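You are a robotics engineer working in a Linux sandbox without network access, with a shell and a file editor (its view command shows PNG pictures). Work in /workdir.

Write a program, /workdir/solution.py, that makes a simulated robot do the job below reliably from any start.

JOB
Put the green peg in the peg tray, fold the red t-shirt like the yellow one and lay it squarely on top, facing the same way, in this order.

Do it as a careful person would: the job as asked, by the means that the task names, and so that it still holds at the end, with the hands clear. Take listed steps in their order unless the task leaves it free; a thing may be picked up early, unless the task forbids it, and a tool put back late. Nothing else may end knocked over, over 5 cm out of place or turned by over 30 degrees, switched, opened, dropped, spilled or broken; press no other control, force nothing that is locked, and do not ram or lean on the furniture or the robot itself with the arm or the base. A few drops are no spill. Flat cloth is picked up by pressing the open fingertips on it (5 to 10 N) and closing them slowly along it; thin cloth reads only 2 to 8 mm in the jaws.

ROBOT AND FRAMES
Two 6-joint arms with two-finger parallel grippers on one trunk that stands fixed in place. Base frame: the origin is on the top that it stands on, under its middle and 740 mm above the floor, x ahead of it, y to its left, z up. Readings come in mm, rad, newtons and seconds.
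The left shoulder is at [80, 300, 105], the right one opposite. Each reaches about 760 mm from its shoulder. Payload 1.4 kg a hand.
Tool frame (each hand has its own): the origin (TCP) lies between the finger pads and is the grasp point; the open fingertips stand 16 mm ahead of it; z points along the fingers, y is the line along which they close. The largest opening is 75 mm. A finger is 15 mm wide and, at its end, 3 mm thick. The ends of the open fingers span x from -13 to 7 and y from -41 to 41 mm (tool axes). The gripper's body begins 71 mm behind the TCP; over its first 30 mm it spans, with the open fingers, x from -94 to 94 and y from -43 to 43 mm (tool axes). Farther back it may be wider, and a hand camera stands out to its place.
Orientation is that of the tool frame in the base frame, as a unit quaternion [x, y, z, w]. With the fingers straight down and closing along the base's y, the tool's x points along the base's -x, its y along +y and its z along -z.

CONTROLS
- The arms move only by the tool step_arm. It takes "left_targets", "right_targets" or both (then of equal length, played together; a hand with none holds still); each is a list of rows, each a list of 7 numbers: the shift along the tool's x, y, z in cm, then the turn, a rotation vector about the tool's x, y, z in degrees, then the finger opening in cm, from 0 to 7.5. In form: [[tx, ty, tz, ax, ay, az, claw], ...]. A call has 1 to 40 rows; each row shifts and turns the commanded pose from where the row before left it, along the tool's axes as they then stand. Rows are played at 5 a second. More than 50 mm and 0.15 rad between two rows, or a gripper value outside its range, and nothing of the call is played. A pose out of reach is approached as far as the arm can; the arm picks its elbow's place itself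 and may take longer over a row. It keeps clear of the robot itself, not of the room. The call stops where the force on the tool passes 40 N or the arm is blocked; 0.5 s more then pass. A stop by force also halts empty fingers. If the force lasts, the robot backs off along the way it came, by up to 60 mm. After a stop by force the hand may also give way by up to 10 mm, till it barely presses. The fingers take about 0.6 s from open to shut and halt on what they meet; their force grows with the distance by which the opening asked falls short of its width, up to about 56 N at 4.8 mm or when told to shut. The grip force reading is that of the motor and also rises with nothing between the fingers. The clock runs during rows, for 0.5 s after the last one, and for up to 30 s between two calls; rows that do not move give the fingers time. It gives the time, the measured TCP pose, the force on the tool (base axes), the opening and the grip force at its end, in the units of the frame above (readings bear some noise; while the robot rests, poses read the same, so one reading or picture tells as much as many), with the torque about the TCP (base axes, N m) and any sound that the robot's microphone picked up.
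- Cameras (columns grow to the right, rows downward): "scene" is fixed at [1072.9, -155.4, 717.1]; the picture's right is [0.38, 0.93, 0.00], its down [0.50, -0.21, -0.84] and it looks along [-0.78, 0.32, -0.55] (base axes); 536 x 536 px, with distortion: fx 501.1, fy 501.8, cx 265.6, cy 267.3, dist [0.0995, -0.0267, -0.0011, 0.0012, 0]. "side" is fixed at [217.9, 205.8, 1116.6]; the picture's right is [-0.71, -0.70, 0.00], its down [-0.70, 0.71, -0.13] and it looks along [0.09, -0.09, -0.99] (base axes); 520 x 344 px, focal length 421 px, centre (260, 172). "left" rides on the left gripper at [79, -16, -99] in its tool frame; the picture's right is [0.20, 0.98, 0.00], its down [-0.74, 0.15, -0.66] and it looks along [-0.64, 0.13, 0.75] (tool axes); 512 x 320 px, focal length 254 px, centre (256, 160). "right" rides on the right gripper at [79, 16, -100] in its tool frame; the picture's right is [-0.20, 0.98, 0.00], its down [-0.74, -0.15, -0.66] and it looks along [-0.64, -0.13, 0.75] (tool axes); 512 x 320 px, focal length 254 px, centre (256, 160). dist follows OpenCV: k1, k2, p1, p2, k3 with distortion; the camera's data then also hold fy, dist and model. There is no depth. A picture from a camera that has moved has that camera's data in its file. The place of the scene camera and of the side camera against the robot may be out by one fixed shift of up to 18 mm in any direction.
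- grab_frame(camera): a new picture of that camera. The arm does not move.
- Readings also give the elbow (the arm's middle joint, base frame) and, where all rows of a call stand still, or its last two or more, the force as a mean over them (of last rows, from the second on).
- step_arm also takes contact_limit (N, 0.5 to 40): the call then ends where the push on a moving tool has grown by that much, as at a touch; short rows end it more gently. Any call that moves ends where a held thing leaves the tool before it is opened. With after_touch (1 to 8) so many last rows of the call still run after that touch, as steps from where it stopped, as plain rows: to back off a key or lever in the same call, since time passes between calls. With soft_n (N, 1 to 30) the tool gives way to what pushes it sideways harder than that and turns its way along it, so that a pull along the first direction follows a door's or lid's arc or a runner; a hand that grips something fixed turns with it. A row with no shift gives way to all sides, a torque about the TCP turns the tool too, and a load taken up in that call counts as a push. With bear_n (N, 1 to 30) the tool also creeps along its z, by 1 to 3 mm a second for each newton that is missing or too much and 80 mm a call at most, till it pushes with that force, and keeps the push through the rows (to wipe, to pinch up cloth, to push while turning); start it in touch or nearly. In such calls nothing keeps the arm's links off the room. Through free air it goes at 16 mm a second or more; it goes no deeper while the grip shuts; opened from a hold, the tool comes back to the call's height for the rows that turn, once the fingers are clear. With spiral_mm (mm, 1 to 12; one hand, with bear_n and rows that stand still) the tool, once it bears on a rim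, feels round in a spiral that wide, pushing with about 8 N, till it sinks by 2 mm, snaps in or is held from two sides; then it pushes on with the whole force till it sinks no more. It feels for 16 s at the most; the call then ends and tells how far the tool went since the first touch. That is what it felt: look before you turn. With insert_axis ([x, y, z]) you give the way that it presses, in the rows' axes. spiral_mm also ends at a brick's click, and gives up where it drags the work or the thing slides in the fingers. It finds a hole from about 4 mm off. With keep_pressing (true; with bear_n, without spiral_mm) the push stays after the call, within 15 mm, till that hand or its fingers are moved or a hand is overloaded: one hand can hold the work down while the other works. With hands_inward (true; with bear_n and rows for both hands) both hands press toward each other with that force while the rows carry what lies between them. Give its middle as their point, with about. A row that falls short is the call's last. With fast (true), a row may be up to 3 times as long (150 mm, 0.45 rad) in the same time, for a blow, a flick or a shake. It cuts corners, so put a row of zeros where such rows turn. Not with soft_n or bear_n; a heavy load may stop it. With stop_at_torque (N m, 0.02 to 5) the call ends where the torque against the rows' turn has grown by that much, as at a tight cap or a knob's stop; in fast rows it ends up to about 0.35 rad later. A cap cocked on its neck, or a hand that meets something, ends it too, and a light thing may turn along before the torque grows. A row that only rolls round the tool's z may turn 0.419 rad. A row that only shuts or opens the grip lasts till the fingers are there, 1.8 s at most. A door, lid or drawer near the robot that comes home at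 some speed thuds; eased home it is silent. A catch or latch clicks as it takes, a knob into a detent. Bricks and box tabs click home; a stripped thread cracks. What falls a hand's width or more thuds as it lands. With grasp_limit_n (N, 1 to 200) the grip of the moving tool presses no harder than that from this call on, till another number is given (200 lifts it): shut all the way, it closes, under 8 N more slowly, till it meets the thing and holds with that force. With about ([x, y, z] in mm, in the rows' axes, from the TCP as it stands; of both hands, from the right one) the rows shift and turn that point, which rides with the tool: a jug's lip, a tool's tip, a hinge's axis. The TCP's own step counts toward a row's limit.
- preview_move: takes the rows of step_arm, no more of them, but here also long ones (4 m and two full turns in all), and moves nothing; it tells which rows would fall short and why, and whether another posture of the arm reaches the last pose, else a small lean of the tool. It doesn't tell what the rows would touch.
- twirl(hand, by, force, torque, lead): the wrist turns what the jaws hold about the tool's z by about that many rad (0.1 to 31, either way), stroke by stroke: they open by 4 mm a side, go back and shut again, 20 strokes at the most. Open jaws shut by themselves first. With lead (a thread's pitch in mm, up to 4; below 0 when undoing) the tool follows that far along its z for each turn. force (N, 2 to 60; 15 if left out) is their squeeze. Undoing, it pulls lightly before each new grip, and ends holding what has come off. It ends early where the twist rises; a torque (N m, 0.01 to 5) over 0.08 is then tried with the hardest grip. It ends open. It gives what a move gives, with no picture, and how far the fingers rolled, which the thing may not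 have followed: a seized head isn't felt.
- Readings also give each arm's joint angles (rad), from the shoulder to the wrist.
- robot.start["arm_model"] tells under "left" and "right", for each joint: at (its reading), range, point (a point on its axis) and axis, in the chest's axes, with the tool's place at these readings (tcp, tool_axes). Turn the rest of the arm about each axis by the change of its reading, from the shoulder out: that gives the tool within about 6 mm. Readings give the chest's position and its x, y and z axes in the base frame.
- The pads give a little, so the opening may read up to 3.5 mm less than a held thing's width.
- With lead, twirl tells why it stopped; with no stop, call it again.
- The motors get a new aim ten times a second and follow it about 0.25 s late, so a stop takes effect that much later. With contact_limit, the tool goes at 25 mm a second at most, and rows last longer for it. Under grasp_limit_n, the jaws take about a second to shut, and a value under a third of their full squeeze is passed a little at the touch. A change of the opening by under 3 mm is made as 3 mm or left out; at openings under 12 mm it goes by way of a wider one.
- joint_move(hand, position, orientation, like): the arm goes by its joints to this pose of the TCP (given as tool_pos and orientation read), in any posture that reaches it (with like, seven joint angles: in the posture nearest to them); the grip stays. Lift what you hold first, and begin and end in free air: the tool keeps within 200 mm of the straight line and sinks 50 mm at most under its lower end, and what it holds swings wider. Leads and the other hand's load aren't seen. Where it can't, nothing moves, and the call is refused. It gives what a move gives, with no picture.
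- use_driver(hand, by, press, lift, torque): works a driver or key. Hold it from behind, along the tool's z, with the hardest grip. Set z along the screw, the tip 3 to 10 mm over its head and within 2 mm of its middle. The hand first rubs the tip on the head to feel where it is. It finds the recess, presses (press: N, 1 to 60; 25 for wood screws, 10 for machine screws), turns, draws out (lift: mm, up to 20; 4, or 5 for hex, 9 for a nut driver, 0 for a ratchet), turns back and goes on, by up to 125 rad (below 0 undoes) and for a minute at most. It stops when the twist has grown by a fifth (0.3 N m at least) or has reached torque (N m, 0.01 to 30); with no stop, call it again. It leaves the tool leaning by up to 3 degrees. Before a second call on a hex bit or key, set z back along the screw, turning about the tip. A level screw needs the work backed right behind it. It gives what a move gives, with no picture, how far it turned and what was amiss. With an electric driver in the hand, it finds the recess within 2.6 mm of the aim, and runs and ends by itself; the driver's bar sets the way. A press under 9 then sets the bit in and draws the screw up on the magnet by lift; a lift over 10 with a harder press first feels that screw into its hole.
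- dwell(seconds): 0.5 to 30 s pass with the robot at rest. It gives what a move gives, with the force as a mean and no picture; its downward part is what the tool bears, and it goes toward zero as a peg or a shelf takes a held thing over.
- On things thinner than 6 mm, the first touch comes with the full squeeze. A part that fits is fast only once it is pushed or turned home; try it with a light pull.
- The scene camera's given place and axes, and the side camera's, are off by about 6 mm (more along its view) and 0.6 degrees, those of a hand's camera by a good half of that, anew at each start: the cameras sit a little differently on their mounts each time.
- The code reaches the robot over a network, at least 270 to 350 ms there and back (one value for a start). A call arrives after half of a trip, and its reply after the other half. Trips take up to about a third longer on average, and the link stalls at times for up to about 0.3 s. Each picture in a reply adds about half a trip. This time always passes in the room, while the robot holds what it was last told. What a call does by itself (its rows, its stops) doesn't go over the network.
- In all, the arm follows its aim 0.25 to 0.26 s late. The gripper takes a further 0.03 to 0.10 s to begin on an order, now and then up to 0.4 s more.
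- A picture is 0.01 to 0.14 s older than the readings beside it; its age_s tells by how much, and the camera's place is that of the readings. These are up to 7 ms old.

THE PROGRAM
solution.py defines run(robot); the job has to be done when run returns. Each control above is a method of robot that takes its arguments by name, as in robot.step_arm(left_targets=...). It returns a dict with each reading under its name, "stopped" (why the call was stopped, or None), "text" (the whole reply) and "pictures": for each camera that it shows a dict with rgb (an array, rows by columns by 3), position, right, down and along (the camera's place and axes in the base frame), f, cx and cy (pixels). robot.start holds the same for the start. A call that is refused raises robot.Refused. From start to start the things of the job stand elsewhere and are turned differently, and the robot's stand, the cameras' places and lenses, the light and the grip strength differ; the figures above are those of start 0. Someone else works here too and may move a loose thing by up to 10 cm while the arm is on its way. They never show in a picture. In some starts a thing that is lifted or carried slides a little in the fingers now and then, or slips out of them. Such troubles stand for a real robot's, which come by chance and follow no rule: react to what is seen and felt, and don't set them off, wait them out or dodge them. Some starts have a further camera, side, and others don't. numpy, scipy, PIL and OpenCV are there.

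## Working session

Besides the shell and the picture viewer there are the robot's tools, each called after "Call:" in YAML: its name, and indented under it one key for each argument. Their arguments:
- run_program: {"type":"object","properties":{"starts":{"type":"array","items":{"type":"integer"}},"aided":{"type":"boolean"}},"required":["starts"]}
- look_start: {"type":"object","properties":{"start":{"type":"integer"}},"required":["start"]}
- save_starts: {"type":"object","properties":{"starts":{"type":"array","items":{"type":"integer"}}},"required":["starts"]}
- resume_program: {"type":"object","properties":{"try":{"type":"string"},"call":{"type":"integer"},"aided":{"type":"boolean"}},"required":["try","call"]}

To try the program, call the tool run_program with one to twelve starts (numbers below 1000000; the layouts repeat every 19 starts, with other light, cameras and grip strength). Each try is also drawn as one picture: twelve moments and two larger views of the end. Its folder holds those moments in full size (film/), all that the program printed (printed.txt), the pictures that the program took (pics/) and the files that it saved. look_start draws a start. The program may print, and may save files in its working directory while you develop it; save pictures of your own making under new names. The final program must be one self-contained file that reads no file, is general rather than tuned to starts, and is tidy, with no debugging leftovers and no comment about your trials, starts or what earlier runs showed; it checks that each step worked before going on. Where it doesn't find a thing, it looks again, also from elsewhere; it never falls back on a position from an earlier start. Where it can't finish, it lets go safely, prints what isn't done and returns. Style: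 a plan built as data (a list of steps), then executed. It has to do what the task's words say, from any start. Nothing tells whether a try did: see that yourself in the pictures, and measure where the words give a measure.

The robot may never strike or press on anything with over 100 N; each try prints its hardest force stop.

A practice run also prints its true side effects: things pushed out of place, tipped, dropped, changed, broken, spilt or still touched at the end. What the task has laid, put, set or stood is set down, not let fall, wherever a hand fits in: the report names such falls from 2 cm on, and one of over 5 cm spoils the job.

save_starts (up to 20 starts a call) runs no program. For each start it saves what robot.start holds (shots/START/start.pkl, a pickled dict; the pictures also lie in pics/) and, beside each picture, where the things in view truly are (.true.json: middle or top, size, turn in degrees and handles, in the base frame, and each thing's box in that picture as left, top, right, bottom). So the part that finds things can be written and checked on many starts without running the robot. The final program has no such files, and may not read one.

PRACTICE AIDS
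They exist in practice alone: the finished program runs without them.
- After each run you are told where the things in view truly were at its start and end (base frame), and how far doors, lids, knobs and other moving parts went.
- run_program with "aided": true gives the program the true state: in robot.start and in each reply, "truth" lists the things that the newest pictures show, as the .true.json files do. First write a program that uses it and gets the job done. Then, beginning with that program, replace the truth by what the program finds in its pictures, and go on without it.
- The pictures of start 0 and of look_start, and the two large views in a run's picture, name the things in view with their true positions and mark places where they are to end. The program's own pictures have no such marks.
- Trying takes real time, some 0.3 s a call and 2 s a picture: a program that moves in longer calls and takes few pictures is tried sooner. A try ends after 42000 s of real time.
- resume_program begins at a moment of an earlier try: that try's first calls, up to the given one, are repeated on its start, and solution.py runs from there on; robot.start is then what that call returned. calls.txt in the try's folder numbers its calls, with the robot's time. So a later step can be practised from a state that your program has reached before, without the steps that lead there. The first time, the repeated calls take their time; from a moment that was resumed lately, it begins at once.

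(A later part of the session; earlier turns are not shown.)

```bash
cd /workdir; cat src/5_job.py
```

```text
# ----------------------------------------------------------------------------------- the job

VAR = dict(length=219, line=81, apex=151, high=168, skew=8, end=68, taut=8, inset=18, drift=25, half=2.9, lay=(3.2, 4.3), stretch=14)

PEG_LENGTH, PEG_TOP, TRAY_TOP, PILE_TOP, PACKET_TOP = 100.0, 16.0, 30.0, 42.0, 64.0
PILE_SIZE = (216.0, 176.0)
FOLDED = np.array([[-108, -88], [92, -88], [108, -48], [100, 0], [108, 48], [92, 88], [-108, 88]], float)

# How the spread t-shirt lies: its outline, the direction from hem to collar, the nearer neck point, and its length.
Lie = namedtuple("Lie", "outline up neck length")


def pair(middle, angle, span):
    return {"left": middle + toward(angle) * span / 2, "right": middle - toward(angle) * span / 2}


def lifting(pinches, top, turn):
    """Stations from the pinches up to the places top, rising first."""
    stations = []
    for part, rise in ((0.0, 0.2), (0.1, 0.45), (0.3, 0.75), (0.6, 0.97)):
        start = {hand: pinch.point for hand, pinch in pinches.items()}
        lines = [places["left"] - places["right"] for places in (start, top)]
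        middle = sum((1 - part) * start[hand] + part * top[hand] for hand in HANDS) / 2
        span = length(lines[0] * FLAT) + (length(lines[1] * FLAT) - length(lines[0] * FLAT)) * part
        places = pair(middle * FLAT, bearing(lines[0]) + turn * (part + rise) / 2, span)
        stations.append(Station({hand: places[hand] + rise * top[hand][2] * UP for hand in HANDS}, turn * (part + rise) / 2))
    return stations


class Job(Bench):
    """The steps of the job, each with the check that tells from the overview whether it is done."""

    def __init__(self, robot):
        super().__init__(robot)
        self.tray = self.pile = self.home = self.middle = None
        self.spreads, self.pile_moved, self.laid = 0, False, False

    # The peg

    def peg_in_tray(self):
        self.tray = self.find_box(TRAY_COLOURS, TRAY_TOP, ((125, 185), (65, 115)))
        self.find_pile()
        green = (GRID[self.map(["green"], PEG_TOP) > 0] - self.tray.centre) @ turned(self.tray.angle)
        return (np.abs(green[:, :2]) < np.divide(self.tray.size, 2)).all(1).sum() * CELL ** 2 > 500

    def take_peg(self):
        """Take the peg by its middle.  Returns the hand's miss there."""
        arms = self.arms
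        peg = self.find_box(["green"], PEG_TOP - 4, ((75, 135), (8, 34)))
        posture, pinches = self.stance({"left": Pinch(peg.centre * FLAT + 4 * UP, left_of(toward(peg.angle)))})
        arms.travel(arms.shifted(posture, 62 * UP + 14 * left_of(pinches["left"].closing)), 70)
        seen = peg._replace(size=(PEG_LENGTH, 18))
        for glance in range(3):
            last, seen = seen, self.find_again(self.grab("left"), ["green"], seen)
            if glance and length(seen.centre - last.centre) < 9:
                break
            closing = left_of(toward(seen.angle))
            closing *= np.sign(closing @ pinches["left"].closing)
            posture = arms.through(posture, [{"left": gripping(seen.centre * FLAT + 4 * UP, closing)}])[0][0]
            self.settle(posture, 52)
        arms.move([Leg([arms.shifted(posture, 6 * UP)], 52, 14), Leg([posture], 52, 8), Leg([posture], 0)], grasp_limit_n=25)
        if not 11 < arms.opening("left") < 22:
            raise Setback("the peg is not between the fingers")
        self.taken = posture
        return np.clip((seen.centre - peg.centre) * FLAT, -25, 25)

    def put_peg(self):
        arms, miss = self.arms, self.take_peg()
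        tray = self.tray._replace(centre=self.tray.centre + miss / 2)
        posture, pinches = self.stance({"left": Pinch(tray.centre * FLAT + 10 * UP, left_of(toward(tray.angle)))})
        closing = pinches["left"].closing
        arms.travel(arms.shifted(posture, 95 * UP + 25 * left_of(closing) - 60 * closing), 0)
        if arms.opening("left") < 11:
            raise Setback("the peg slipped from the fingers")
        view = self.grab("left")
        tray = self.find_again(view, TRAY_COLOURS[:2], tray)
        closing = left_of(toward(tray.angle)) * np.sign(left_of(toward(tray.angle)) @ closing)
        other = GRID[(view.map(["blue"], 18) > 0) & (np.linalg.norm(GRID - tray.centre * FLAT, axis=2) < 70)]
        aside = -13 * np.sign((other.mean(0) - tray.centre) @ closing) if len(other) > 30 else 0
        tip = arms.pose("left")[0]
        ahead = (GRID[view.map(["green"], tip[2] + 10) > 0] - tip) @ left_of(closing)
        slid = np.clip(np.percentile(ahead, 99.5) - PEG_LENGTH / 2, -30, 30) if len(ahead) > 20 else 0
        place = tray.centre * FLAT + aside * closing - slid * left_of(closing) + 10 * UP
        posture = arms.through(posture, [{"left": gripping(place, closing)}])[0][0]
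        arms.move([Leg([arms.shifted(posture, 60 * UP)], 0, 25)])
        self.settle(arms.shifted(posture, 8 * UP), 0)
        arms.move([Leg([arms.shifted(posture, 6 * UP)], 0, 14), Leg([posture], 0, 8), Leg([posture], 27),
                   Leg([arms.shifted(posture, 50 * UP)], 27, 20)], grasp_limit_n=200)
        self.offset, self.taken = self.offset + np.clip(0.6 * miss + 0.4 * (tray.centre - self.tray.centre), -25, 25), None

    # The pile

    def find_folded(self, colour, height):
        """The folded t-shirt of that colour, with its angle toward the collar."""
        field = self.map([colour], height)
        field[GRID[..., 1] > -20] = np.minimum(field[GRID[..., 1] > -20], 0)
        outlines = blobs(field, 6000)
        if not outlines or (field > 0).sum() * CELL ** 2 < 12000:
            raise Unseen("the pile is not in view")
        centre, angle = outlines[0].mean(0), math.pi / 2
        for step, reach in ((4, 70), (1, 8)):
            centre, angle, _ = fit_shape(field, FOLDED, centre, angle + np.radians(step * np.arange(-7, 8)), reach, 200)
        return Box(centre * FLAT + height * UP, angle, PILE_SIZE)

    def find_pile(self):
        seen = self.find_folded("red", PACKET_TOP) if self.laid else self.find_folded("yellow", PILE_TOP - 3)
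        if not self.laid or length((seen.centre - self.pile.centre) * FLAT) > 35:
            self.pile = seen
        self.arms.boxes = [self.tray, self.pile]
        if not self.pile_moved:
            self.home = self.pile

    def room(self):
        """How far along the table is free up to the pile."""
        return (self.pile.centre + corners_of(self.pile.size) @ turned(self.pile.angle)[:, :2].T)[:, 0].min() - 5

    def draw_pile(self, goal, angle):
        """Slide the pile to goal under the closed left fingertips, and turn it to angle on the way."""
        arms, way, self.pile_moved = self.arms, unit((goal - self.pile.centre) * FLAT), True
        lead = 42 * way - 9 * INWARD + PILE_TOP * UP
        places = np.linspace(self.pile.centre * FLAT + lead, goal * FLAT + lead + 27 * way, 6)
        posture, spots = self.stance({"left": Pinch(places[0], left_of(unit((places.mean(0) - FOOT["left"]) * FLAT)))})
        turns = np.linspace(0, np.clip(angle - self.pile.angle, -0.25, 0.25), len(places))
        postures = arms.through(posture, [{"left": gripping(place, turned(turn) @ spots["left"].closing)}
                                          for place, turn in zip(places, turns)])[0]
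        self.touch(posture, 0, 14)
        arms.move([Leg([pressing(one, 14) for one in postures], 0, 14)], most=2 * WATCHED_ROWS)
        arms.move([Leg([arms.shifted(arms.posture(["left"]), 25 * UP)], 0, 14), Leg([arms.raised(postures[-1], 130)], 0)])

    def push_pile(self):
        """Push the pile home by the middle of its lowest t-shirt, with the open left fingertips brushing the table.

        The camera's side of the hand leads, as only that side is steep enough to pass under the t-shirts above.
        """
        arms, pile, miss = self.arms, self.pile, self.misses["left"] * FLAT
        way = toward(np.clip(bearing(self.home.centre - pile.centre), -0.25, 0.25))
        closing, pointing, arms.boxes = -left_of(way), 0.22 * way - UP, [self.tray]
        start = pile.centre * FLAT + 94 * left_of(toward(pile.angle)) - 42 * way + miss
        posture = solve_afresh("left", gripping(start, closing, pointing), arms.boxes)[0]
        self.touch(posture, 72, 4)
        level = aim = arms.pose("left")[0][2] + 1
        ends = start + 102 * way, self.home.centre * FLAT + miss
        for index, middle in enumerate(np.linspace(*ends, math.ceil(length(ends[1] - ends[0]) / 42) + 1)):
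            facing = left_of(pose_of("left", posture["left"])[1][:, 1])
            posture = arms.through(posture, [{"left": gripping(middle - 102 * facing + aim * UP, closing, pointing)}])[0][0]
            arms.move([Leg([posture], 72, 14)])
            aim = np.clip(aim - np.clip(0.9 * (arms.pose("left")[0][2] - level), -2, 8) * (index > 0), level - 16, level + 2)
        posture = arms.shifted(arms.posture(["left"]), 4 * UP - 30 * way)
        arms.move([Leg([posture], 72, 14), Leg([arms.raised(posture, 130)], 72)])

    def has_room(self):
        self.find_pile()
        return self.room() > 470

    def make_room(self):
        self.draw_pile(self.pile.centre + (530 - self.room()) * ALONG, self.pile.angle)

    def near_place(self):
        """Where both hands reach the pile, next to the t-shirt."""
        return at(np.clip(np.percentile(self.cloth()[:, 0], 97) + 112, 395, 425), self.edge + 160)

    def pile_is_near(self):
        self.find_pile()
        return (np.abs(self.pile.centre - self.near_place())[:2] < (24, 30)).all()

    def fetch_pile(self):
        self.draw_pile(self.near_place(), math.radians(88))

    def pile_is_home(self):
        self.find_pile()
        return length((self.home.centre - self.pile.centre) * FLAT) < 42

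    def return_pile(self):
        if not self.laid:
            self.draw_pile(self.home.centre, self.home.angle)
        elif (self.home.centre - self.pile.centre) @ ALONG > 30:
            self.push_pile()
        else:
            raise Stuck("it stands to one side of its place")

    # The t-shirt

    def heap_is_open(self):
        return cv2.contourArea(np.float32(self.cloth()[:, :2])) > 68000

    def open_heap(self):
        """Lift the heap by its far ends, let it hang past the table's edge and draw it back over that edge."""
        outline, edge = self.cloth(14), self.edge
        gaps = np.linalg.norm(outline[::2, None] - outline[::2], axis=2)
        ends = sorted(outline[::2][list(np.unravel_index(gaps.argmax(), gaps.shape))], key=lambda end: end @ at(1, 1))
        ends = [farthest(outline, end - other) for end, other in (ends, ends[::-1])]
        line = unit(ends[1] - ends[0])
        pinches = {"right": Pinch(ends[0] + 15 * line + UP, line, 55, 10 * line),
                   "left": Pinch(ends[1] - 19 * line + UP, left_of(line), 55, -10 * line)}
        span, middle, last = gaps.max() + 22, np.clip(self.room() - 280, 200, 230), min(edge + 305, -50)
        way = [(edge - 75, 315, 0), (edge - 75, 185, 0), (edge - 20, 75, 0), (edge + 80, 38, 0), (edge + 180, 36, 0.04),
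               (last - 37, 30, 0.14), (last, 10, 0.2)]
        stations = [Station(pair(at(middle, inward, up), angle, span - 2 * index), angle - bearing(line))
                    for index, (inward, up, angle) in enumerate(way)]
        route = [Leg(lifting(pinches, stations[0].places, -bearing(line)) + stations, 0)]
        self.take(pinches, route, 14)
        self.lead(route)
        self.release(stations[-1], 50)

    def lie(self):
        outline = self.cloth()
        corner = farthest(outline, at(-1, -0.8))
        seam, along_seam = line_through(stretch(outline, corner, -40, -190))
        hem, along_hem = line_through(stretch(outline, corner, 40, 190))
        up = unit(along_seam - left_of(along_hem))
        neck = farthest(outline[np.abs((outline - seam) @ left_of(up) - 110) < 40], up)
        return Lie(outline, up, neck, abs((neck - hem) @ left_of(along_hem)))

    def lies_spread(self):
        return self.spreads > 0 and self.lie().length > (372 if self.spreads < 3 else 335)

    def spread(self):
        """Hang the t-shirt from a hem corner and the sleeve on its side, and draw it face up over the table's edge."""
        outline, edge = self.cloth(), self.edge
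        sleeve = farthest(outline[outline[:, 0] > outline[:, 0].mean()], at(0.5, 1))
        hem = farthest(outline, at(-1, 0.9)) if self.spreads else farthest(outline[outline[:, 1] < edge + 180], at(1, -0.35))
        line = unit(sleeve - hem)
        if hem[1] < edge + 10:
            hem = hem + line * (edge + 10 - hem[1]) / line[1]
        inside = left_of(line) * np.sign(left_of(line) @ (outline.mean(0) - hem))
        pinches = {"right": Pinch(hem + 20 * inside + 28 * line + 3 * UP, line, 46, 8 * inside, sweep=23 * line),
                   "left": Pinch(sleeve + 20 * inward_at(outline, sleeve) + 2 * UP, left_of(line), 46, 8 * inward_at(outline, sleeve))}
        span = max(length(pinches["right"].point + 23 * line - pinches["left"].point) - 5, 290)
        rise, last, start = 50, min(edge + 305, -45), np.clip(self.room() - 420, 100, 130)
        way = [(edge - 70, 310, 0, rise), (edge - 70, 180, 0, rise), (edge - 25, 70, 0.45 * rise, 0.8 * rise),
               (edge + 70, 38, 0.85 * rise, 0.45 * rise), (edge + 190, 36, rise, 15), (last - 35, 30, rise, 5), (last, 10, rise, 0)]
        stations = []
        for inward, up, ahead, above in way:
            ahead = min(ahead, 0.5 * (start + span - 245) - 72 - inward)
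            along = math.sqrt(span ** 2 - ahead ** 2 - above ** 2)
            stations.append(Station({"right": at(start, inward, up), "left": at(start + along, inward + ahead, up + above)},
                                    math.atan2(ahead, along) - bearing(line)))
        route = [Leg(lifting(pinches, stations[0].places, -bearing(line)) + stations, 0)]
        self.take(pinches, route)
        self.spreads += 1
        self.lead(route)
        self.release(stations[-1], 46)

    def lies_halved(self):
        return self.middle is not None and 190 < np.ptp(np.percentile(self.cloth(8)[:, 0], (2, 98))) < 285

    def fold_in_half(self):
        """Lift the t-shirt by the line across its middle and lay it down with the hem half underneath."""
        if self.middle is not None and not self.lies_spread():
            raise Stuck("the t-shirt lies neither spread nor halved")
        (outline, up, neck, _), edge = self.lie(), self.edge
        across, middle = left_of(up), neck - VAR["length"] * up
        right, left = (crossing(outline, middle, side * across) - 22 * side * across for side in (-1, 1))
        right += across * max(0, edge + 26 - right[1])
        beside = (neck - right) @ across
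        left = right + across * min(np.clip(beside - 158 - edge, 185, 265), length(left - right))
        pinches = {"left": Pinch(left + 3 * UP, up, 42, least=VAR["half"]),
                   "right": Pinch(right + 3 * UP, up, 42, 8 * across, VAR["half"])}
        span, start = length(left - right) + VAR["stretch"], (left + right) / 2
        end = at(103, np.clip(edge + 66 + span - beside, -108, -92) - span / 2)
        top = end + 260 * ALONG
        lift = [Station(pair((1 - part) * start + part * top + height * UP, bearing(across) - part * bearing(up), span),
                        -part * bearing(up), hinge=across) for part, height in ((0, 50), (0.05, 120), (0.3, 200), (0.7, 255), (1, 252))]
        way = [(228, 222, 0.24), (185, 190, 0.48), (135, 152, 0.6), (75, 100, 0.6), (28, 45, 0.6), (0, 20, 0.6)]
        laying = [Station(pair(end + ahead * ALONG + height * UP, math.pi / 2, span), -bearing(up), -UP + lean * ALONG, across)
                  for ahead, height, lean in way]
        self.take(pinches, [Leg(lift + laying, 0)])
        self.middle = end + 100 * ALONG + ((neck - start) @ across + 48) * INWARD
        self.lead([Leg(lift, 0, 40)])
        self.lead([Leg(laying, 0, 32)])
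        self.release(laying[-1], 30, -26 * ALONG)

    def misses_at_pile(self, ending):
        """Touch the pile in the attitude of the ending posture, and see from its edges how far each hand misses there."""
        arms, pile, misses = self.arms, self.pile, {}
        middle = sum(pose_of(hand, joints)[0] for hand, joints in ending.items()) / 2
        self.touch(arms.shifted(ending, pile.centre * FLAT - 45 * left_of(toward(pile.angle)) + PILE_TOP * UP - middle), 0, 5)
        for hand in HANDS:
            tip = arms.pose(hand)[0]
            rise = np.clip(tip[2] - PILE_TOP, -25, 25)
            seen = self.map(["yellow"], PILE_TOP + rise - 7, [self.grab(hand)])
            misses[hand] = self.displacement(seen, "yellow", pile.centre[2], tip, np.zeros(3)) + (rise + 3) * UP
        arms.park()
        return misses

    def lies_on_pile(self):
        if not self.laid:
            return False
        local = (self.cloth(PACKET_TOP) - self.pile.centre) @ turned(self.pile.angle)
        ends = np.percentile(local[:, :2], (4, 96), axis=0) * [[-1], [1]]
        return np.abs(ends - np.divide(self.pile.size, 2)).max() < 25

    def lay_on_pile(self):
        """Lift the halved t-shirt by one side fold.  Draw its other side onto the pile and lay the middle back over it."""
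        if self.laid or not self.lies_halved():
            raise Stuck("the t-shirt lies neither halved on the table nor squarely on the pile")
        outline, pile = self.cloth(8), self.pile
        fold, side = line_through(stretch(outline, crossing(outline, self.middle, -ALONG), -100, 60))
        up = -left_of(side)
        expected = self.middle + (VAR["length"] - (self.middle - fold) @ up) * up + 8 * UP
        neck, clarity = self.views[0].collar(expected, up, 36)
        neck = neck if clarity > 0.2 else expected
        foot, span = fold + side * ((neck - fold) @ side - VAR["line"]) + 22 * up, 133
        foot += side * np.clip(self.edge + 30 - min(foot[1], foot[1] + span * up[1]), 0, 14)
        pinches = {"right": Pinch(foot + 4 * UP, side, 50, 8 * up, VAR["lay"][0]),
                   "left": Pinch(foot + span * up + 4 * UP, side, 50, -15 * up, VAR["lay"][1])}
        heading = pile.angle - 0.04
        collar, turn = toward(heading), heading - bearing(up)
        across, start = left_of(collar), foot + span / 2 * up
        taut = span + VAR["taut"]
        centre = pile.centre * FLAT + collar * (taut / 2 + VAR["inset"] - pile.size[0] / 2 - ((neck - fold) @ up - 218) / 2)

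        def station(beyond, height, lead=0.0):
            places = pair(centre + beyond * across + (PILE_TOP + height) * UP + lead * VAR["drift"] * collar, heading, taut)
            places["right"] += lead * VAR["skew"] * (across + UP)
            return Station(places, turn, hinge=up)

        apex, high = VAR["apex"], VAR["high"]
        inward = [station(*one) for one in ((-95, 330), (-50, 290), (25, 225, 0.5), (85, 212, 1), (apex - 13, high + 22, 1), (apex, high, 1))]
        outward = [station(*one) for one in ((apex - 51, high - 5, 1), (apex - 115, 103, 0.7), (4, 54, 0.3), (-42, 42), (-VAR["end"], 24))]
        top = sum(inward[0].places.values()) / 2
        lift = [Station(pair((1 - part) * start + part * top * FLAT + back * side + rise * top[2] * UP, bearing(up) + swing * turn, span + 4),
                        swing * turn, hinge=up)
                for part, back, rise, swing in ((0, 5, 0.15, 0), (0, 25, 0.4, 0), (0.1, 60, 0.7, 0.05), (0.4, 50, 0.95, 0.35), (0.7, 25, 1, 0.7))]
        stations = lift + inward + outward
        posture, self.pinches = self.stance(pinches, [Leg(stations, 0)])
        goals = [{hand: goal_at(one, hand, pinch, 0) for hand, pinch in self.pinches.items()} for one in stations]
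        there = self.misses_at_pile(self.arms.through(posture, goals)[0][-1])

        view = self.line_up(posture, 6, {"left": 50 * side + 18 * up + 22 * UP})["left"]
        seen, clarity = view.collar(neck + self.misses["left"], up, 30)
        if clarity > 0.25:
            off = side * ((seen - neck - self.misses["left"]) @ side)
            self.misses = {"left": self.misses["left"] + off, "right": self.misses["right"] + off / 2}
        self.pinch(posture)
        self.lead([Leg(lift[:3], 0, 40)])
        self.misses = there
        self.lead([Leg(lift[3:] + inward[:1], 0, 40)])
        self.lead([Leg(inward[1:], 0, 30)])
        self.lead([Leg(outward, 0, 28)])
        self.laid = True
        self.release(outward[-1], 32, -26 * across)


# ---------------------------------------------------------------------------------- the plan

# A step: what it achieves, how, how to tell that it is done, and the earlier step without which it is left out.
Step = namedtuple("Step", "words act done needs", defaults=(None,))
TRIES = 5

PLAN = [
    Step("put the green peg in the tray", Job.put_peg, Job.peg_in_tray),
    Step("make room for the red t-shirt", Job.make_room, Job.has_room),
    Step("open the heap", Job.open_heap, Job.heap_is_open),
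    Step("spread the t-shirt face up", Job.spread, Job.lies_spread, Job.open_heap),
    Step("fold it in half", Job.fold_in_half, Job.lies_halved, Job.spread),
    Step("bring the pile within reach of both hands", Job.fetch_pile, Job.pile_is_near, Job.fold_in_half),
    Step("fold its sides and lay it squarely on the pile", Job.lay_on_pile, Job.lies_on_pile, Job.fetch_pile),
    Step("put the pile back in its place", Job.return_pile, Job.pile_is_home),
]


def work_at(job, step):
    """Work at a step until it is seen to be done.  Returns what stood in its way, or None."""
    trouble, fresh = None, bool(job.views)
    for tries_left in range(TRIES, -1, -1):
        try:
            if trouble:
                job.let_go()
            if trouble or not fresh:
                job.look(isinstance(trouble, Unseen))
            trouble, fresh = None, False
            if step.done(job):
                return None
            if tries_left:
                step.act(job)
        except Stuck as reason:
            return reason
        except (Setback, ValueError, IndexError, AttributeError, cv2.error) as error:
            trouble = error
    return trouble or "it did not come out right"


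def execute(job):
    undone = {}
    for step in PLAN:
        trouble = "an earlier step failed" if step.needs in undone else work_at(job, step)
        if trouble:
            undone[step.act] = "Not done: %s (%s)." % (step.words, trouble)
    print("\n".join(undone.values()) or "Done.")
```

```bash
cd /workdir; cat src/4_work.py src/3_see.py
```

```text
# ------------------------------------------------------------------------- looking and taking

HOVER, PRESS = 42.0, 5.0
LOOKOUTS = (-0.6, -1.4, -2.0)

# Where the fingers go down: their middle, the line along which they close, their opening, the step to a fuller hold,
# the least thickness that counts as one, how far the hand moves while they close, so that one finger can stay where
# it is, the way they should point, and the tool axes found for it.
Pinch = namedtuple("Pinch", "point closing opening deeper least sweep pointing axes",
                   defaults=(0, np.zeros(3), 1.8, np.zeros(3), -UP, None))

# A place for each hand, with the turn since the pinch and the way the fingers point.  With a hinge, the hand may
# only swing about that line of the cloth.
Station = namedtuple("Station", "places turn pointing hinge", defaults=(0.0, -UP, None))


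def attitude(closing, pointing):
    tilt = np.cross(-UP, unit(pointing))
    upright = np.column_stack([left_of(closing), closing, -UP])
    return Rotation.from_rotvec(unit(tilt) * math.asin(min(1.0, length(tilt)))).as_matrix() @ upright


def goal_at(station, hand, pinch, miss):
    turn = turned(station.turn)
    wishes = list(zip(np.eye(3), attitude(turn @ pinch.closing, station.pointing).T, (1, 1, 1.5)))
    if station.hinge is not None:
        wishes.append((station.hinge @ pinch.axes, turn @ station.hinge, 3))
    return Goal(station.places[hand] + miss, wishes)


class Bench:
    """The robot at its table: looks at it, and takes hold of things where the hand cameras see them.

    The overview is the picture of a fixed camera.  A hand's miss is what has to be added to a place in the overview
    for that hand to get there.
    """

    def __init__(self, robot):
        self.robot, self.arms = robot, Arms(robot)
        self.whites = {camera: View(camera, picture, self.arms).white
                       for camera, picture in robot.start["pictures"].items()}
        self.fixed = [camera for camera in ("side", "scene") if camera in self.whites]
        self.offset, self.views, self.edge = np.zeros(3), [], None
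        self.misses = {hand: np.zeros(3) for hand in HANDS}
        self.pinches, self.deeper, self.posture, self.pending, self.taken = {}, {}, {}, [], None

    def grab(self, camera):
        picture = self.robot.grab_frame(camera=camera)["pictures"][camera]
        view = View(camera, picture, self.arms, self.whites[camera], self.offset * (camera == self.fixed[0]))
        self.whites[camera] = view.white
        return view

    def blindness(self, camera):
        """How much of the table's front part a fixed camera does not see, and a little more for a slanted view."""
        view = self.grab(camera)
        return 0.08 * view.axes[2, 2] - view.sample(0)[1][(np.abs(GRID - at(280, -205)) < (240, 145, 1)).all(2)].mean()

    def look(self, all_round=False):
        """Take a new overview with the arms out of the way; all round, other pictures fill in what it does not show."""
        arms, others = self.arms, []
        arms.park()
        if not self.views:
            self.fixed = sorted(self.fixed, key=self.blindness)
        for angle in LOOKOUTS if all_round else ():
            goal = gripping(FOOT["left"] + 270 * toward(angle) + 220 * UP, left_of(toward(angle)))
            arms.travel(solve_afresh("left", goal, arms.boxes)[0], 0)
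            others.append(self.grab("left"))
        arms.park()
        self.views = [self.grab(camera) for camera in self.fixed[:1 + all_round]] + others
        self.edge = self.views[0].front_edge()

    def map(self, colours, height, views=None):
        """The map from the first of the views that sees each cell; without views, of what lies on the table."""
        field = np.zeros(GRID_SHAPE, np.float32)
        for view in views or self.views:
            field = np.where(field == 0, view.map(colours, height), field)
        return np.where(GRID[..., 1] < self.edge - (35 if views else 0), np.float32(0 if views else -1), field)

    def find_box(self, colours, height, sizes):
        """The patch of these colours whose length and width lie within sizes."""
        for views in [self.views] + [[view] for view in self.views[1:]]:
            field = self.map(colours, height, views) * (GRID[..., 1] > self.edge)
            for outline in blobs(field, 0.5 * sizes[0][0] * sizes[1][0]):
                box = box_round(outline, height)
                if all(low <= side <= high for side, (low, high) in zip(box.size, sizes)):
                    angles = box.angle + np.radians(np.arange(-6, 7, 1.5))
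                    return Box(*fit_shape(field, corners_of(box.size), box.centre, angles, 10)[:2], box.size)
        raise Unseen("nothing %s of the right size is in view" % colours[0])

    def find_again(self, view, colours, box, slack=25.0):
        """The box as a hand camera sees it from close by."""
        centre, angle, score = fit_shape(self.map(colours, box.centre[2], [view]), corners_of(box.size), box.centre,
                                         box.angle + np.radians(np.arange(-12, 13, 2)), 50, slack)
        if score < 0.5:
            raise Setback("the %s thing is not where it was" % colours[0])
        return Box(centre, angle, box.size)

    def cloth(self, height=3.0):
        outlines = blobs(self.map(["red"], height), 8000)
        if not outlines:
            raise Unseen("the red t-shirt is not in view")
        return outlines[0]

    def displacement(self, seen, colour, height, point, known):
        """How far from its place in the overview a hand camera's map shows the colour around point."""
        half, reach, known = 70, 22, CELL * np.round(known * FLAT / CELL)
        spread = cv2.getGaussianKernel(2 * half + 1, 50 / CELL)
        shift, score = peak(agreement(window(self.map([colour], height, self.views[:1]), point, half + reach),
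                                      window(seen, point + known, half) * (spread @ spread.T)), 18.0)
        if score < 0.6:
            raise Setback("the %s t-shirt is not where it was" % colour)
        return known - shift

    def miss(self, hand, view, point, height):
        """The hand's miss at a point on the cloth.  A slanted view counts for little along its line of sight."""
        known, ray = self.misses[hand] * FLAT, point - view.position
        change = self.displacement(self.map(["red"], height, [view]), "red", height, point, known) - known
        doubt = 1 / (1 + (1.3 * ray[2] / length(ray * FLAT)) ** 4)
        return known + change - doubt * (change @ unit(ray * FLAT)) * unit(ray * FLAT)

    def stance(self, pinches, route=()):
        """The posture for the pinches, and the pinches with the hands the way round that also suits the route."""
        arms, options, best = self.arms, [], None
        for hand, pinch in pinches.items():
            goals = [gripping(pinch.point, side * pinch.closing, pinch.pointing) for side in (1, -1)]
            options.append([(hand, goal, solve_afresh(hand, goal, arms.boxes)[0][hand]) for goal in goals])
        stations = [station for leg in route for station in leg.postures][1::2]
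        for choice in itertools.product(*options):
            goals = {hand: goal for hand, goal, _ in choice}
            posture = arms.through({hand: joints for hand, _, joints in choice}, [goals])[0][0]
            (posture,), cost = arms.through(posture, [goals])
            chosen = {hand: pinch._replace(closing=goals[hand].wishes[0][1], axes=pose_of(hand, posture[hand])[1])
                      for hand, pinch in pinches.items()}
            cost = 3 * cost + 0.1 * sum(joints[5] ** 2 for joints in posture.values())
            if stations and (best is None or cost < best[0]):
                cost += 2 * arms.through(posture, [{hand: goal_at(one, hand, pinch, 0) for hand, pinch in chosen.items()}
                                                   for one in stations])[1]
            if best is None or cost < best[0]:
                best = cost, posture, chosen
        return best[1:]

    def line_up(self, posture, height, aside=None):
        """Hover over the pinches, or aside from them, and find each hand's miss there.  Returns the hands' views."""
        arms, opening = self.arms, max(pinch.opening for pinch in self.pinches.values())
        arms.travel(arms.shifted(posture, {hand: self.misses[hand] + HOVER * UP + (aside or {}).get(hand, 0)
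                                           for hand in posture}), opening)
        views = {hand: self.grab(hand) for hand in posture}
        self.misses.update({hand: self.miss(hand, view, self.pinches[hand].point, height) for hand, view in views.items()})
        return views

    def settle(self, posture, opening):
        """Bring the fingertips to just over the posture, correcting for where the joints come to rest."""
        arms = self.arms
        for height in (30, 20):
            arms.move([Leg([arms.shifted(posture, height * UP)], opening, 12)], learn=True)
            if all(length((arms.pose(hand)[0] - pose_of(hand, joints)[0]) * FLAT) < 3 for hand, joints in posture.items()):
                break

    def touch(self, posture, opening, force):
        """Set the fingertips down on the posture's places, bearing with force."""
        arms = self.arms
        arms.travel(arms.shifted(posture, 45 * UP), opening)
        arms.move([Leg([arms.shifted(posture, 20 * UP)], None, 13), Leg([posture], None, 7),
                   Leg([pressing(posture, force)], None, 9)])

    def pinch(self, posture):
        """Press the open fingertips on the cloth and close them along it.  A slight hold is undone and taken deeper."""
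        arms, opening = self.arms, max(pinch.opening for pinch in self.pinches.values())
        self.deeper = {hand: np.zeros(3) for hand in posture}
        for goes_left in (2, 1, 0):
            spot = arms.shifted(posture, {hand: self.misses[hand] + self.deeper[hand] for hand in posture})
            closed = arms.shifted(spot, {hand: pinch.sweep for hand, pinch in self.pinches.items()})
            self.settle(spot, opening)
            arms.move([Leg([arms.shifted(spot, 8 * UP)], opening, 14), Leg([spot], opening, 9),
                       Leg([pressing(spot, PRESS)], opening, 16), Leg([pressing(arms.shifted(closed, -5 * UP), PRESS)], 0, rows=4)])
            slight = [hand for hand, pinch in self.pinches.items() if arms.opening(hand) < pinch.least]
            if not slight or not goes_left:
                break
            arms.move([Leg([pressing(spot, PRESS)], opening, rows=4), Leg([arms.shifted(spot, 18 * UP)], opening, 16)])
            self.deeper.update({hand: self.deeper[hand] + self.pinches[hand].deeper for hand in slight})
        if min(map(arms.opening, self.pinches)) < HOLDING:
            raise Setback("the fingers caught no cloth")
        self.posture, self.taken = closed, arms.shifted(closed, 15 * UP)
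        self.pending = [Leg([arms.shifted(closed, 10 * UP)], 0)]

    def take(self, pinches, route, height=3.0):
        """Pinch the cloth so that it can be led along the route."""
        posture, self.pinches = self.stance(pinches, route)
        self.line_up(posture, height)
        self.pinch(posture)

    def lead(self, route):
        """Take the hands along the route's stations."""
        legs, self.pending = self.pending, []
        for leg in route:
            stations = [{hand: goal_at(station, hand, pinch, self.misses[hand] + turned(station.turn) @ self.deeper[hand])
                         for hand, pinch in self.pinches.items()} for station in leg.postures]
            legs.append(leg._replace(postures=self.arms.through(self.posture, stations)[0]))
            self.posture = legs[-1].postures[-1]
        self.arms.move(legs, most=WATCHED_ROWS)
        if route[-1].opening == 0 and min(map(self.arms.opening, self.pinches)) < HOLDING:
            raise Setback("the cloth slipped from the fingers")

    def release(self, last, opening, brush=np.zeros(3)):
        """Open the fingers at the last station, moving along brush, and lift them away."""
        middle, self.taken = sum(last.places.values()) / len(last.places), None

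        def moved(shift, apart=0):
            return [last._replace(places={hand: place + shift + unit(place - middle) * max(0, apart - length(place - middle))
                                          for hand, place in last.places.items()})]

        try:
            self.lead([Leg(moved(0.4 * brush + UP), opening, rows=2), Leg(moved(brush + 14 * UP), opening, 25),
                       Leg(moved(1.2 * brush + 45 * UP) + moved(1.3 * brush + 100 * UP, 120), opening)])
        except Setback:
            self.let_go()

    def let_go(self):
        """Open the hands and lift them clear.  What they hold up in the air is first set down where it was taken."""
        arms, taken, self.taken = self.arms, self.taken, None
        tips = [arms.pose(hand)[0] for hand in taken or () if arms.opening(hand) > HOLDING]
        if any(tip[2] > 50 or tip[1] < self.edge + 30 for tip in tips):
            with contextlib.suppress(Setback):
                arms.travel(taken, None)
        posture = arms.posture()
        arms.move([Leg([arms.shifted(posture, 2 * UP)], 40, rows=3), Leg([arms.raised(posture)], 40, 30)],
                  learn=True, grasp_limit_n=200)


# ------------------------------------------------------------------------------------ vision

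CELL, GRID_CORNER, GRID_SHAPE = 2.0, at(-230, -500), (390, 620)

# Colours as (least hue, greatest hue, least saturation), measured against the bare table.
HUES = {"red": (-35, 25, 0.27), "brown": (22, 62, 0.17), "yellow": (58, 100, 0.21), "green": (100, 178, 0.13),
        "blue": (190, 280, 0.17)}
TRAY_COLOURS = ("brown", "blue", "green")
COLLAR, NECKLINE = 57.0, 40.0

# A rectangular thing: the middle of its top, the bearing of its length, and (length, width).
Box = namedtuple("Box", "centre angle size")


def cell_of(point):
    return np.round((point - GRID_CORNER)[..., :2] / CELL).astype(int)


def place_of(cells):
    return GRID_CORNER + CELL * np.asarray(cells, float) @ np.eye(2, 3)


GRID = place_of(np.dstack(np.indices(GRID_SHAPE)[::-1]))


def window(field, point, half):
    """The part of a map that lies within half cells of point; zero beyond the map."""
    column, row = cell_of(point)
    return cv2.warpAffine(field, np.float32([[1, 0, half - column], [0, 1, half - row]]), (2 * half + 1,) * 2)


class View:
    """A picture, with what is needed to lay it out as a map of the table."""

    def __init__(self, camera, picture, arms, white=np.array([0.06, 0.16, 5.0]), shift=0.0):
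        self.picture = picture
        self.position = TO_TABLE @ picture["position"] + shift
        self.axes = TO_TABLE @ np.column_stack([picture[name] for name in ("right", "down", "along")])
        logs = np.log(cv2.GaussianBlur(np.float32(picture["rgb"]), (0, 0), 0.7) + 4)
        self.tones = np.dstack([logs[..., 0] - logs[..., 1], logs[..., 1] - logs[..., 2], logs.mean(2)])
        self.clear = self.unhidden(camera, arms)
        self.white = self.table_tone(white)

    def pixels(self, points):
        x, y, depth = np.moveaxis((points - self.position) @ self.axes, -1, 0)
        x, y = x / np.maximum(depth, 1), y / np.maximum(depth, 1)
        if "dist" in self.picture:
            k1, k2, p1, p2, k3 = self.picture["dist"]
            square = np.minimum(x * x + y * y, 1.5)
            gain = 1 + square * (k1 + square * (k2 + square * k3))
            x, y = (x * gain + 2 * p1 * x * y + p2 * (square + 2 * x * x),
                    y * gain + 2 * p2 * x * y + p1 * (square + 2 * y * y))
        focal = self.picture["f"]
        pixels = np.stack([self.picture["cx"] + focal * x, self.picture["cy"] + self.picture.get("fy", focal) * y], -1)
        return np.where(depth[..., None] > 1, np.clip(pixels - 0.5, -5000, 5000), -5000).astype(np.float32)

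    def unhidden(self, camera, arms):
        """Which pixels the robot itself does not cover."""
        clear = np.ones(self.tones.shape[:2], np.uint8)
        balls = [(height * POLE, 45 if height < 40 else 16) for height in range(20, 900, 20)]
        for hand, joints in arms.posture().items():
            tip, axes = arms.pose(hand)
            if hand == camera:
                gap = arms.opening(hand) / 2
                solids = [[(x, side * y, z) for z, xs, ys in ((3, (-13, 13), (gap - 3, gap + 7)),
                                                              (-40, (-20, 22), (gap - 3, gap + 22)),
                                                              (-75, (-20, 22), (gap - 3, gap + 27)))
                           for x in xs for y in ys] for side in (-1, 1)]
                solids.append([(x, y, z) for x in (-60, 14) for y in (-52, 52) for z in (-70, -95)])
                for solid in solids:
                    cv2.fillConvexPoly(clear, cv2.convexHull(np.int32(self.pixels(tip + solid @ axes.T))), 0)
            else:
                balls += list(zip(chain(hand, joints)[2][0], RADII))
                balls += [(tip + axes @ at(0, side * arms.opening(hand) / 2, -20), 20) for side in (-1, 1)]
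            balls += [(FOOT[hand] + height * UP, 55) for height in (30, 100, 170)]
        rows, columns = np.indices(clear.shape)[:, 1::3, 1::3]
        rays = np.dstack([columns - self.picture["cx"], rows - self.picture["cy"], np.full(rows.shape, self.picture["f"])])
        rays = rays @ self.axes.T / np.linalg.norm(rays, axis=2, keepdims=True)
        centres, radii = (np.array(column) for column in zip(*balls))
        tangents = np.sqrt(np.maximum(1, ((centres - self.position) ** 2).sum(1) - (radii + 12) ** 2))
        free = np.uint8((rays @ (centres - self.position).T < tangents).all(2))
        return clear * cv2.resize(free, clear.shape[::-1], interpolation=cv2.INTER_NEAREST)

    def sample(self, height):
        """The tones on the level plane at height, and where they are known."""
        pixels = self.pixels(GRID + height * UP)
        return cv2.remap(self.tones, pixels, None, cv2.INTER_LINEAR), cv2.remap(self.clear, pixels, None, cv2.INTER_NEAREST)

    def table_tone(self, usual):
        """The tone of the bare table, or the usual one where too little of it shows."""
        tones, known = self.sample(0)
        pale = tones[(known > 0) & (np.abs(tones[..., 0]) < 0.25) & (np.abs(tones[..., 1] - 0.12) < 0.32)
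                     & (np.abs(GRID[..., 1] + 80) < 250)]
        return np.median(pale[pale[:, 2] >= np.median(pale[:, 2])], 0) if len(pale) > 400 else usual

    def map(self, colours, height):
        """Evidence for the colours on the plane at height: 1 where seen, -1 where not, 0 where unknown."""
        tones, known = self.sample(height)
        a, b, _ = np.moveaxis(tones - self.white, -1, 0)
        hue, saturation = (np.degrees(np.arctan2(b, a)) + 60) % 360 - 60, np.hypot(a, b)
        strength = np.max([saturation / least * ((hue > low) & (hue < high))
                           for low, high, least in map(HUES.get, colours)], 0)
        return np.float32(np.clip(4 * (strength - 1), -1, 1) * known)

    def collar(self, near, up, reach):
        """The middle of the collar's round seams near a point, and how clearly they show (0 to 1)."""
        angles, steps = np.linspace(-1.3, 1.3, 60), np.arange(-reach, reach + 1, CELL)
        arc = np.outer(-np.cos(angles), up) + np.outer(np.sin(angles), left_of(up))
        centres = (near + steps[:, None, None] * up + steps[:, None] * left_of(up)).reshape(-1, 3)
        distance = length(near - self.position)
        light = cv2.GaussianBlur(self.tones[..., 2], (0, 0), 0.7 * self.picture["f"] / distance)
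        red = np.float32(self.clear * (self.tones[..., 0] - self.white[0] > HUES["red"][2]))

        def ring(image, radius):
            values = cv2.remap(image, self.pixels(centres[:, None] + radius * arc), None, cv2.INTER_LINEAR)
            return ndimage.uniform_filter1d(values, 5, axis=1)

        def seam(radius):
            flanks = np.array([[ring(light, radius + give + side) - ring(light, radius + give) for give in (-2, 0, 2)]
                               for side in (-5, 5)])
            darker = (flanks.min(0) - 0.3 * np.ptp(flanks, axis=0)).max(0)
            return (np.clip(darker / 0.05, -0.3, 1) * ring(red, radius + 6)).mean(1)

        scores = 0.6 * seam(COLLAR) + 0.4 * seam(NECKLINE) if distance < 500 else seam(COLLAR)
        scores = ndimage.gaussian_filter(scores.reshape(len(steps), -1), 0.7).ravel()
        best = (scores - 0.1 * ((centres - near) ** 2).sum(1) / reach ** 2).argmax()
        return centres[best], float(scores[best])

    def front_edge(self):
        """How far inward the table's front edge lies: where the bare top ends."""
        tones, known = self.sample(0)
        a, b, light = np.moveaxis(tones - self.white, -1, 0)
        bare = known * np.where((np.hypot(a, b) < 0.1) & (light > -0.45), 1.0, -1.0)
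        rise = np.cumsum(bare[:, np.abs(GRID[0, :, 0] - 300) < 450].sum(1))
        sharpness = rise[20:] - 2 * rise[10:-10] + rise[:-20]
        return GRID[10 + sharpness[:GRID_SHAPE[0] // 3].argmax(), 0, 1] + CELL / 2


def agreement(field, pattern):
    """How well pattern agrees with field (-1 to 1), for each shift from the middle of field."""
    pattern = np.float32(pattern)
    overlap = cv2.matchTemplate(np.abs(field), np.abs(pattern), cv2.TM_CCORR)
    return cv2.matchTemplate(field, pattern, cv2.TM_CCORR) / (overlap + 0.05 * np.abs(pattern).sum() + 1e-6)


def peak(scores, slack):
    """The shift with the best score, and that score; shifts beyond slack count for less."""
    shifts = CELL * (np.dstack(np.indices(scores.shape)[::-1]) - len(scores) // 2)
    best = np.unravel_index((scores - 0.02 * (shifts ** 2).sum(2) / slack ** 2).argmax(), scores.shape)
    return at(*shifts[best]), float(scores[best])


def fit_shape(field, corners, centre, angles, reach, slack=60.0, margin=12.0):
    """Where near centre, and at which of the angles, a polygon best matches a map; and how well."""
    half = int((np.linalg.norm(corners, axis=1).max() + margin) / CELL) + 2
    part, best = window(field, centre, half + int(reach / CELL)), None
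    for angle in angles:
        inside = np.zeros((2 * half + 1,) * 2, np.uint8)
        cv2.fillPoly(inside, [np.int32(16 * (corners @ turned(angle)[:2, :2].T / CELL + half))], 1, shift=4)
        within = inside * np.where(ndimage.distance_transform_edt(inside) * CELL <= margin, 1.0, 0.15)
        around = (inside - 1.0) * (ndimage.distance_transform_edt(1 - inside) * CELL <= margin)
        shift, score = peak((agreement(part, within) + agreement(part, around)) / 2, slack)
        if best is None or score > best[2]:
            best = (place_of(cell_of(centre)) + shift + centre[2] * UP, angle, score)
    return best


def corners_of(size):
    return np.array([[1, 1], [-1, 1], [-1, -1], [1, -1]]) * np.divide(size, 2)


def blobs(field, least_area):
    """The outlines of the patches in a map, largest first; hidden cells count as the nearest known ones."""
    gap, nearest = ndimage.distance_transform_edt(field == 0, return_indices=True)
    mask = np.uint8((field[tuple(nearest)] > 0) & (gap < 25))
    mask = cv2.morphologyEx(cv2.morphologyEx(mask, cv2.MORPH_CLOSE, np.ones((3, 3))), cv2.MORPH_OPEN, np.ones((3, 3)))
    contours = sorted(cv2.findContours(mask, cv2.RETR_EXTERNAL, cv2.CHAIN_APPROX_NONE)[0], key=cv2.contourArea, reverse=True)
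    return [evenly(place_of(contour[:, 0])) for contour in contours if cv2.contourArea(contour) * CELL ** 2 >= least_area]


def evenly(outline):
    """The closed outline, smoothed, with one point to a millimetre; it runs clockwise."""
    outline = ndimage.uniform_filter1d(outline, 3, axis=0, mode="wrap")
    arcs = np.concatenate([[0], np.cumsum(np.linalg.norm(outline - np.roll(outline, -1, 0), axis=1))])
    return np.column_stack([np.interp(np.arange(arcs[-1]), arcs[:-1], column, period=arcs[-1]) for column in outline.T])


def stretch(outline, point, start, end):
    """The part of an outline from start to end millimetres on from point, which count clockwise."""
    nearest = np.linalg.norm(outline - point, axis=1).argmin()
    return outline[(nearest + np.arange(start, end, np.sign(end - start))) % len(outline)]


def line_through(points):
    """A point on the line that most of the points lie on, and its direction from the first to the last."""
    dx, dy, x, y = cv2.fitLine(np.float32(points[:, :2]), cv2.DIST_L1, 0, 0.01, 0.01).ravel()
    return at(x, y), at(dx, dy) * np.sign(at(dx, dy) @ (points[-1] - points[0]) or 1)


def crossing(outline, point, direction):
    """Where the line from point in a direction last leaves an outline."""
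    aside = np.abs((outline - point) @ left_of(direction))
    return point + direction * ((outline[aside < aside.min() + 3] - point) @ direction).max()


def box_round(outline, height=0.0):
    centre, size, degrees = cv2.minAreaRect(np.float32(outline[:, :2]))
    angle = math.radians(degrees) + (math.pi / 2 if size[1] > size[0] else 0)
    return Box(at(*centre, height), wrapped(angle, math.pi), (max(size), min(size)))


def farthest(outline, direction):
    """The end of an outline in a direction."""
    extent = outline @ unit(direction)
    ends = outline[extent > extent.max() - 3]
    return ends[np.linalg.norm(ends - outline[extent.argmax()], axis=1) < 25].mean(0)


def inward_at(outline, point, radius=45):
    """The direction from a point on an outline into the shape."""
    near = stretch(outline, point, -radius, radius)
    return unit(6 * left_of(unit(near[0] - near[-1])) + near.mean(0) - point)
```

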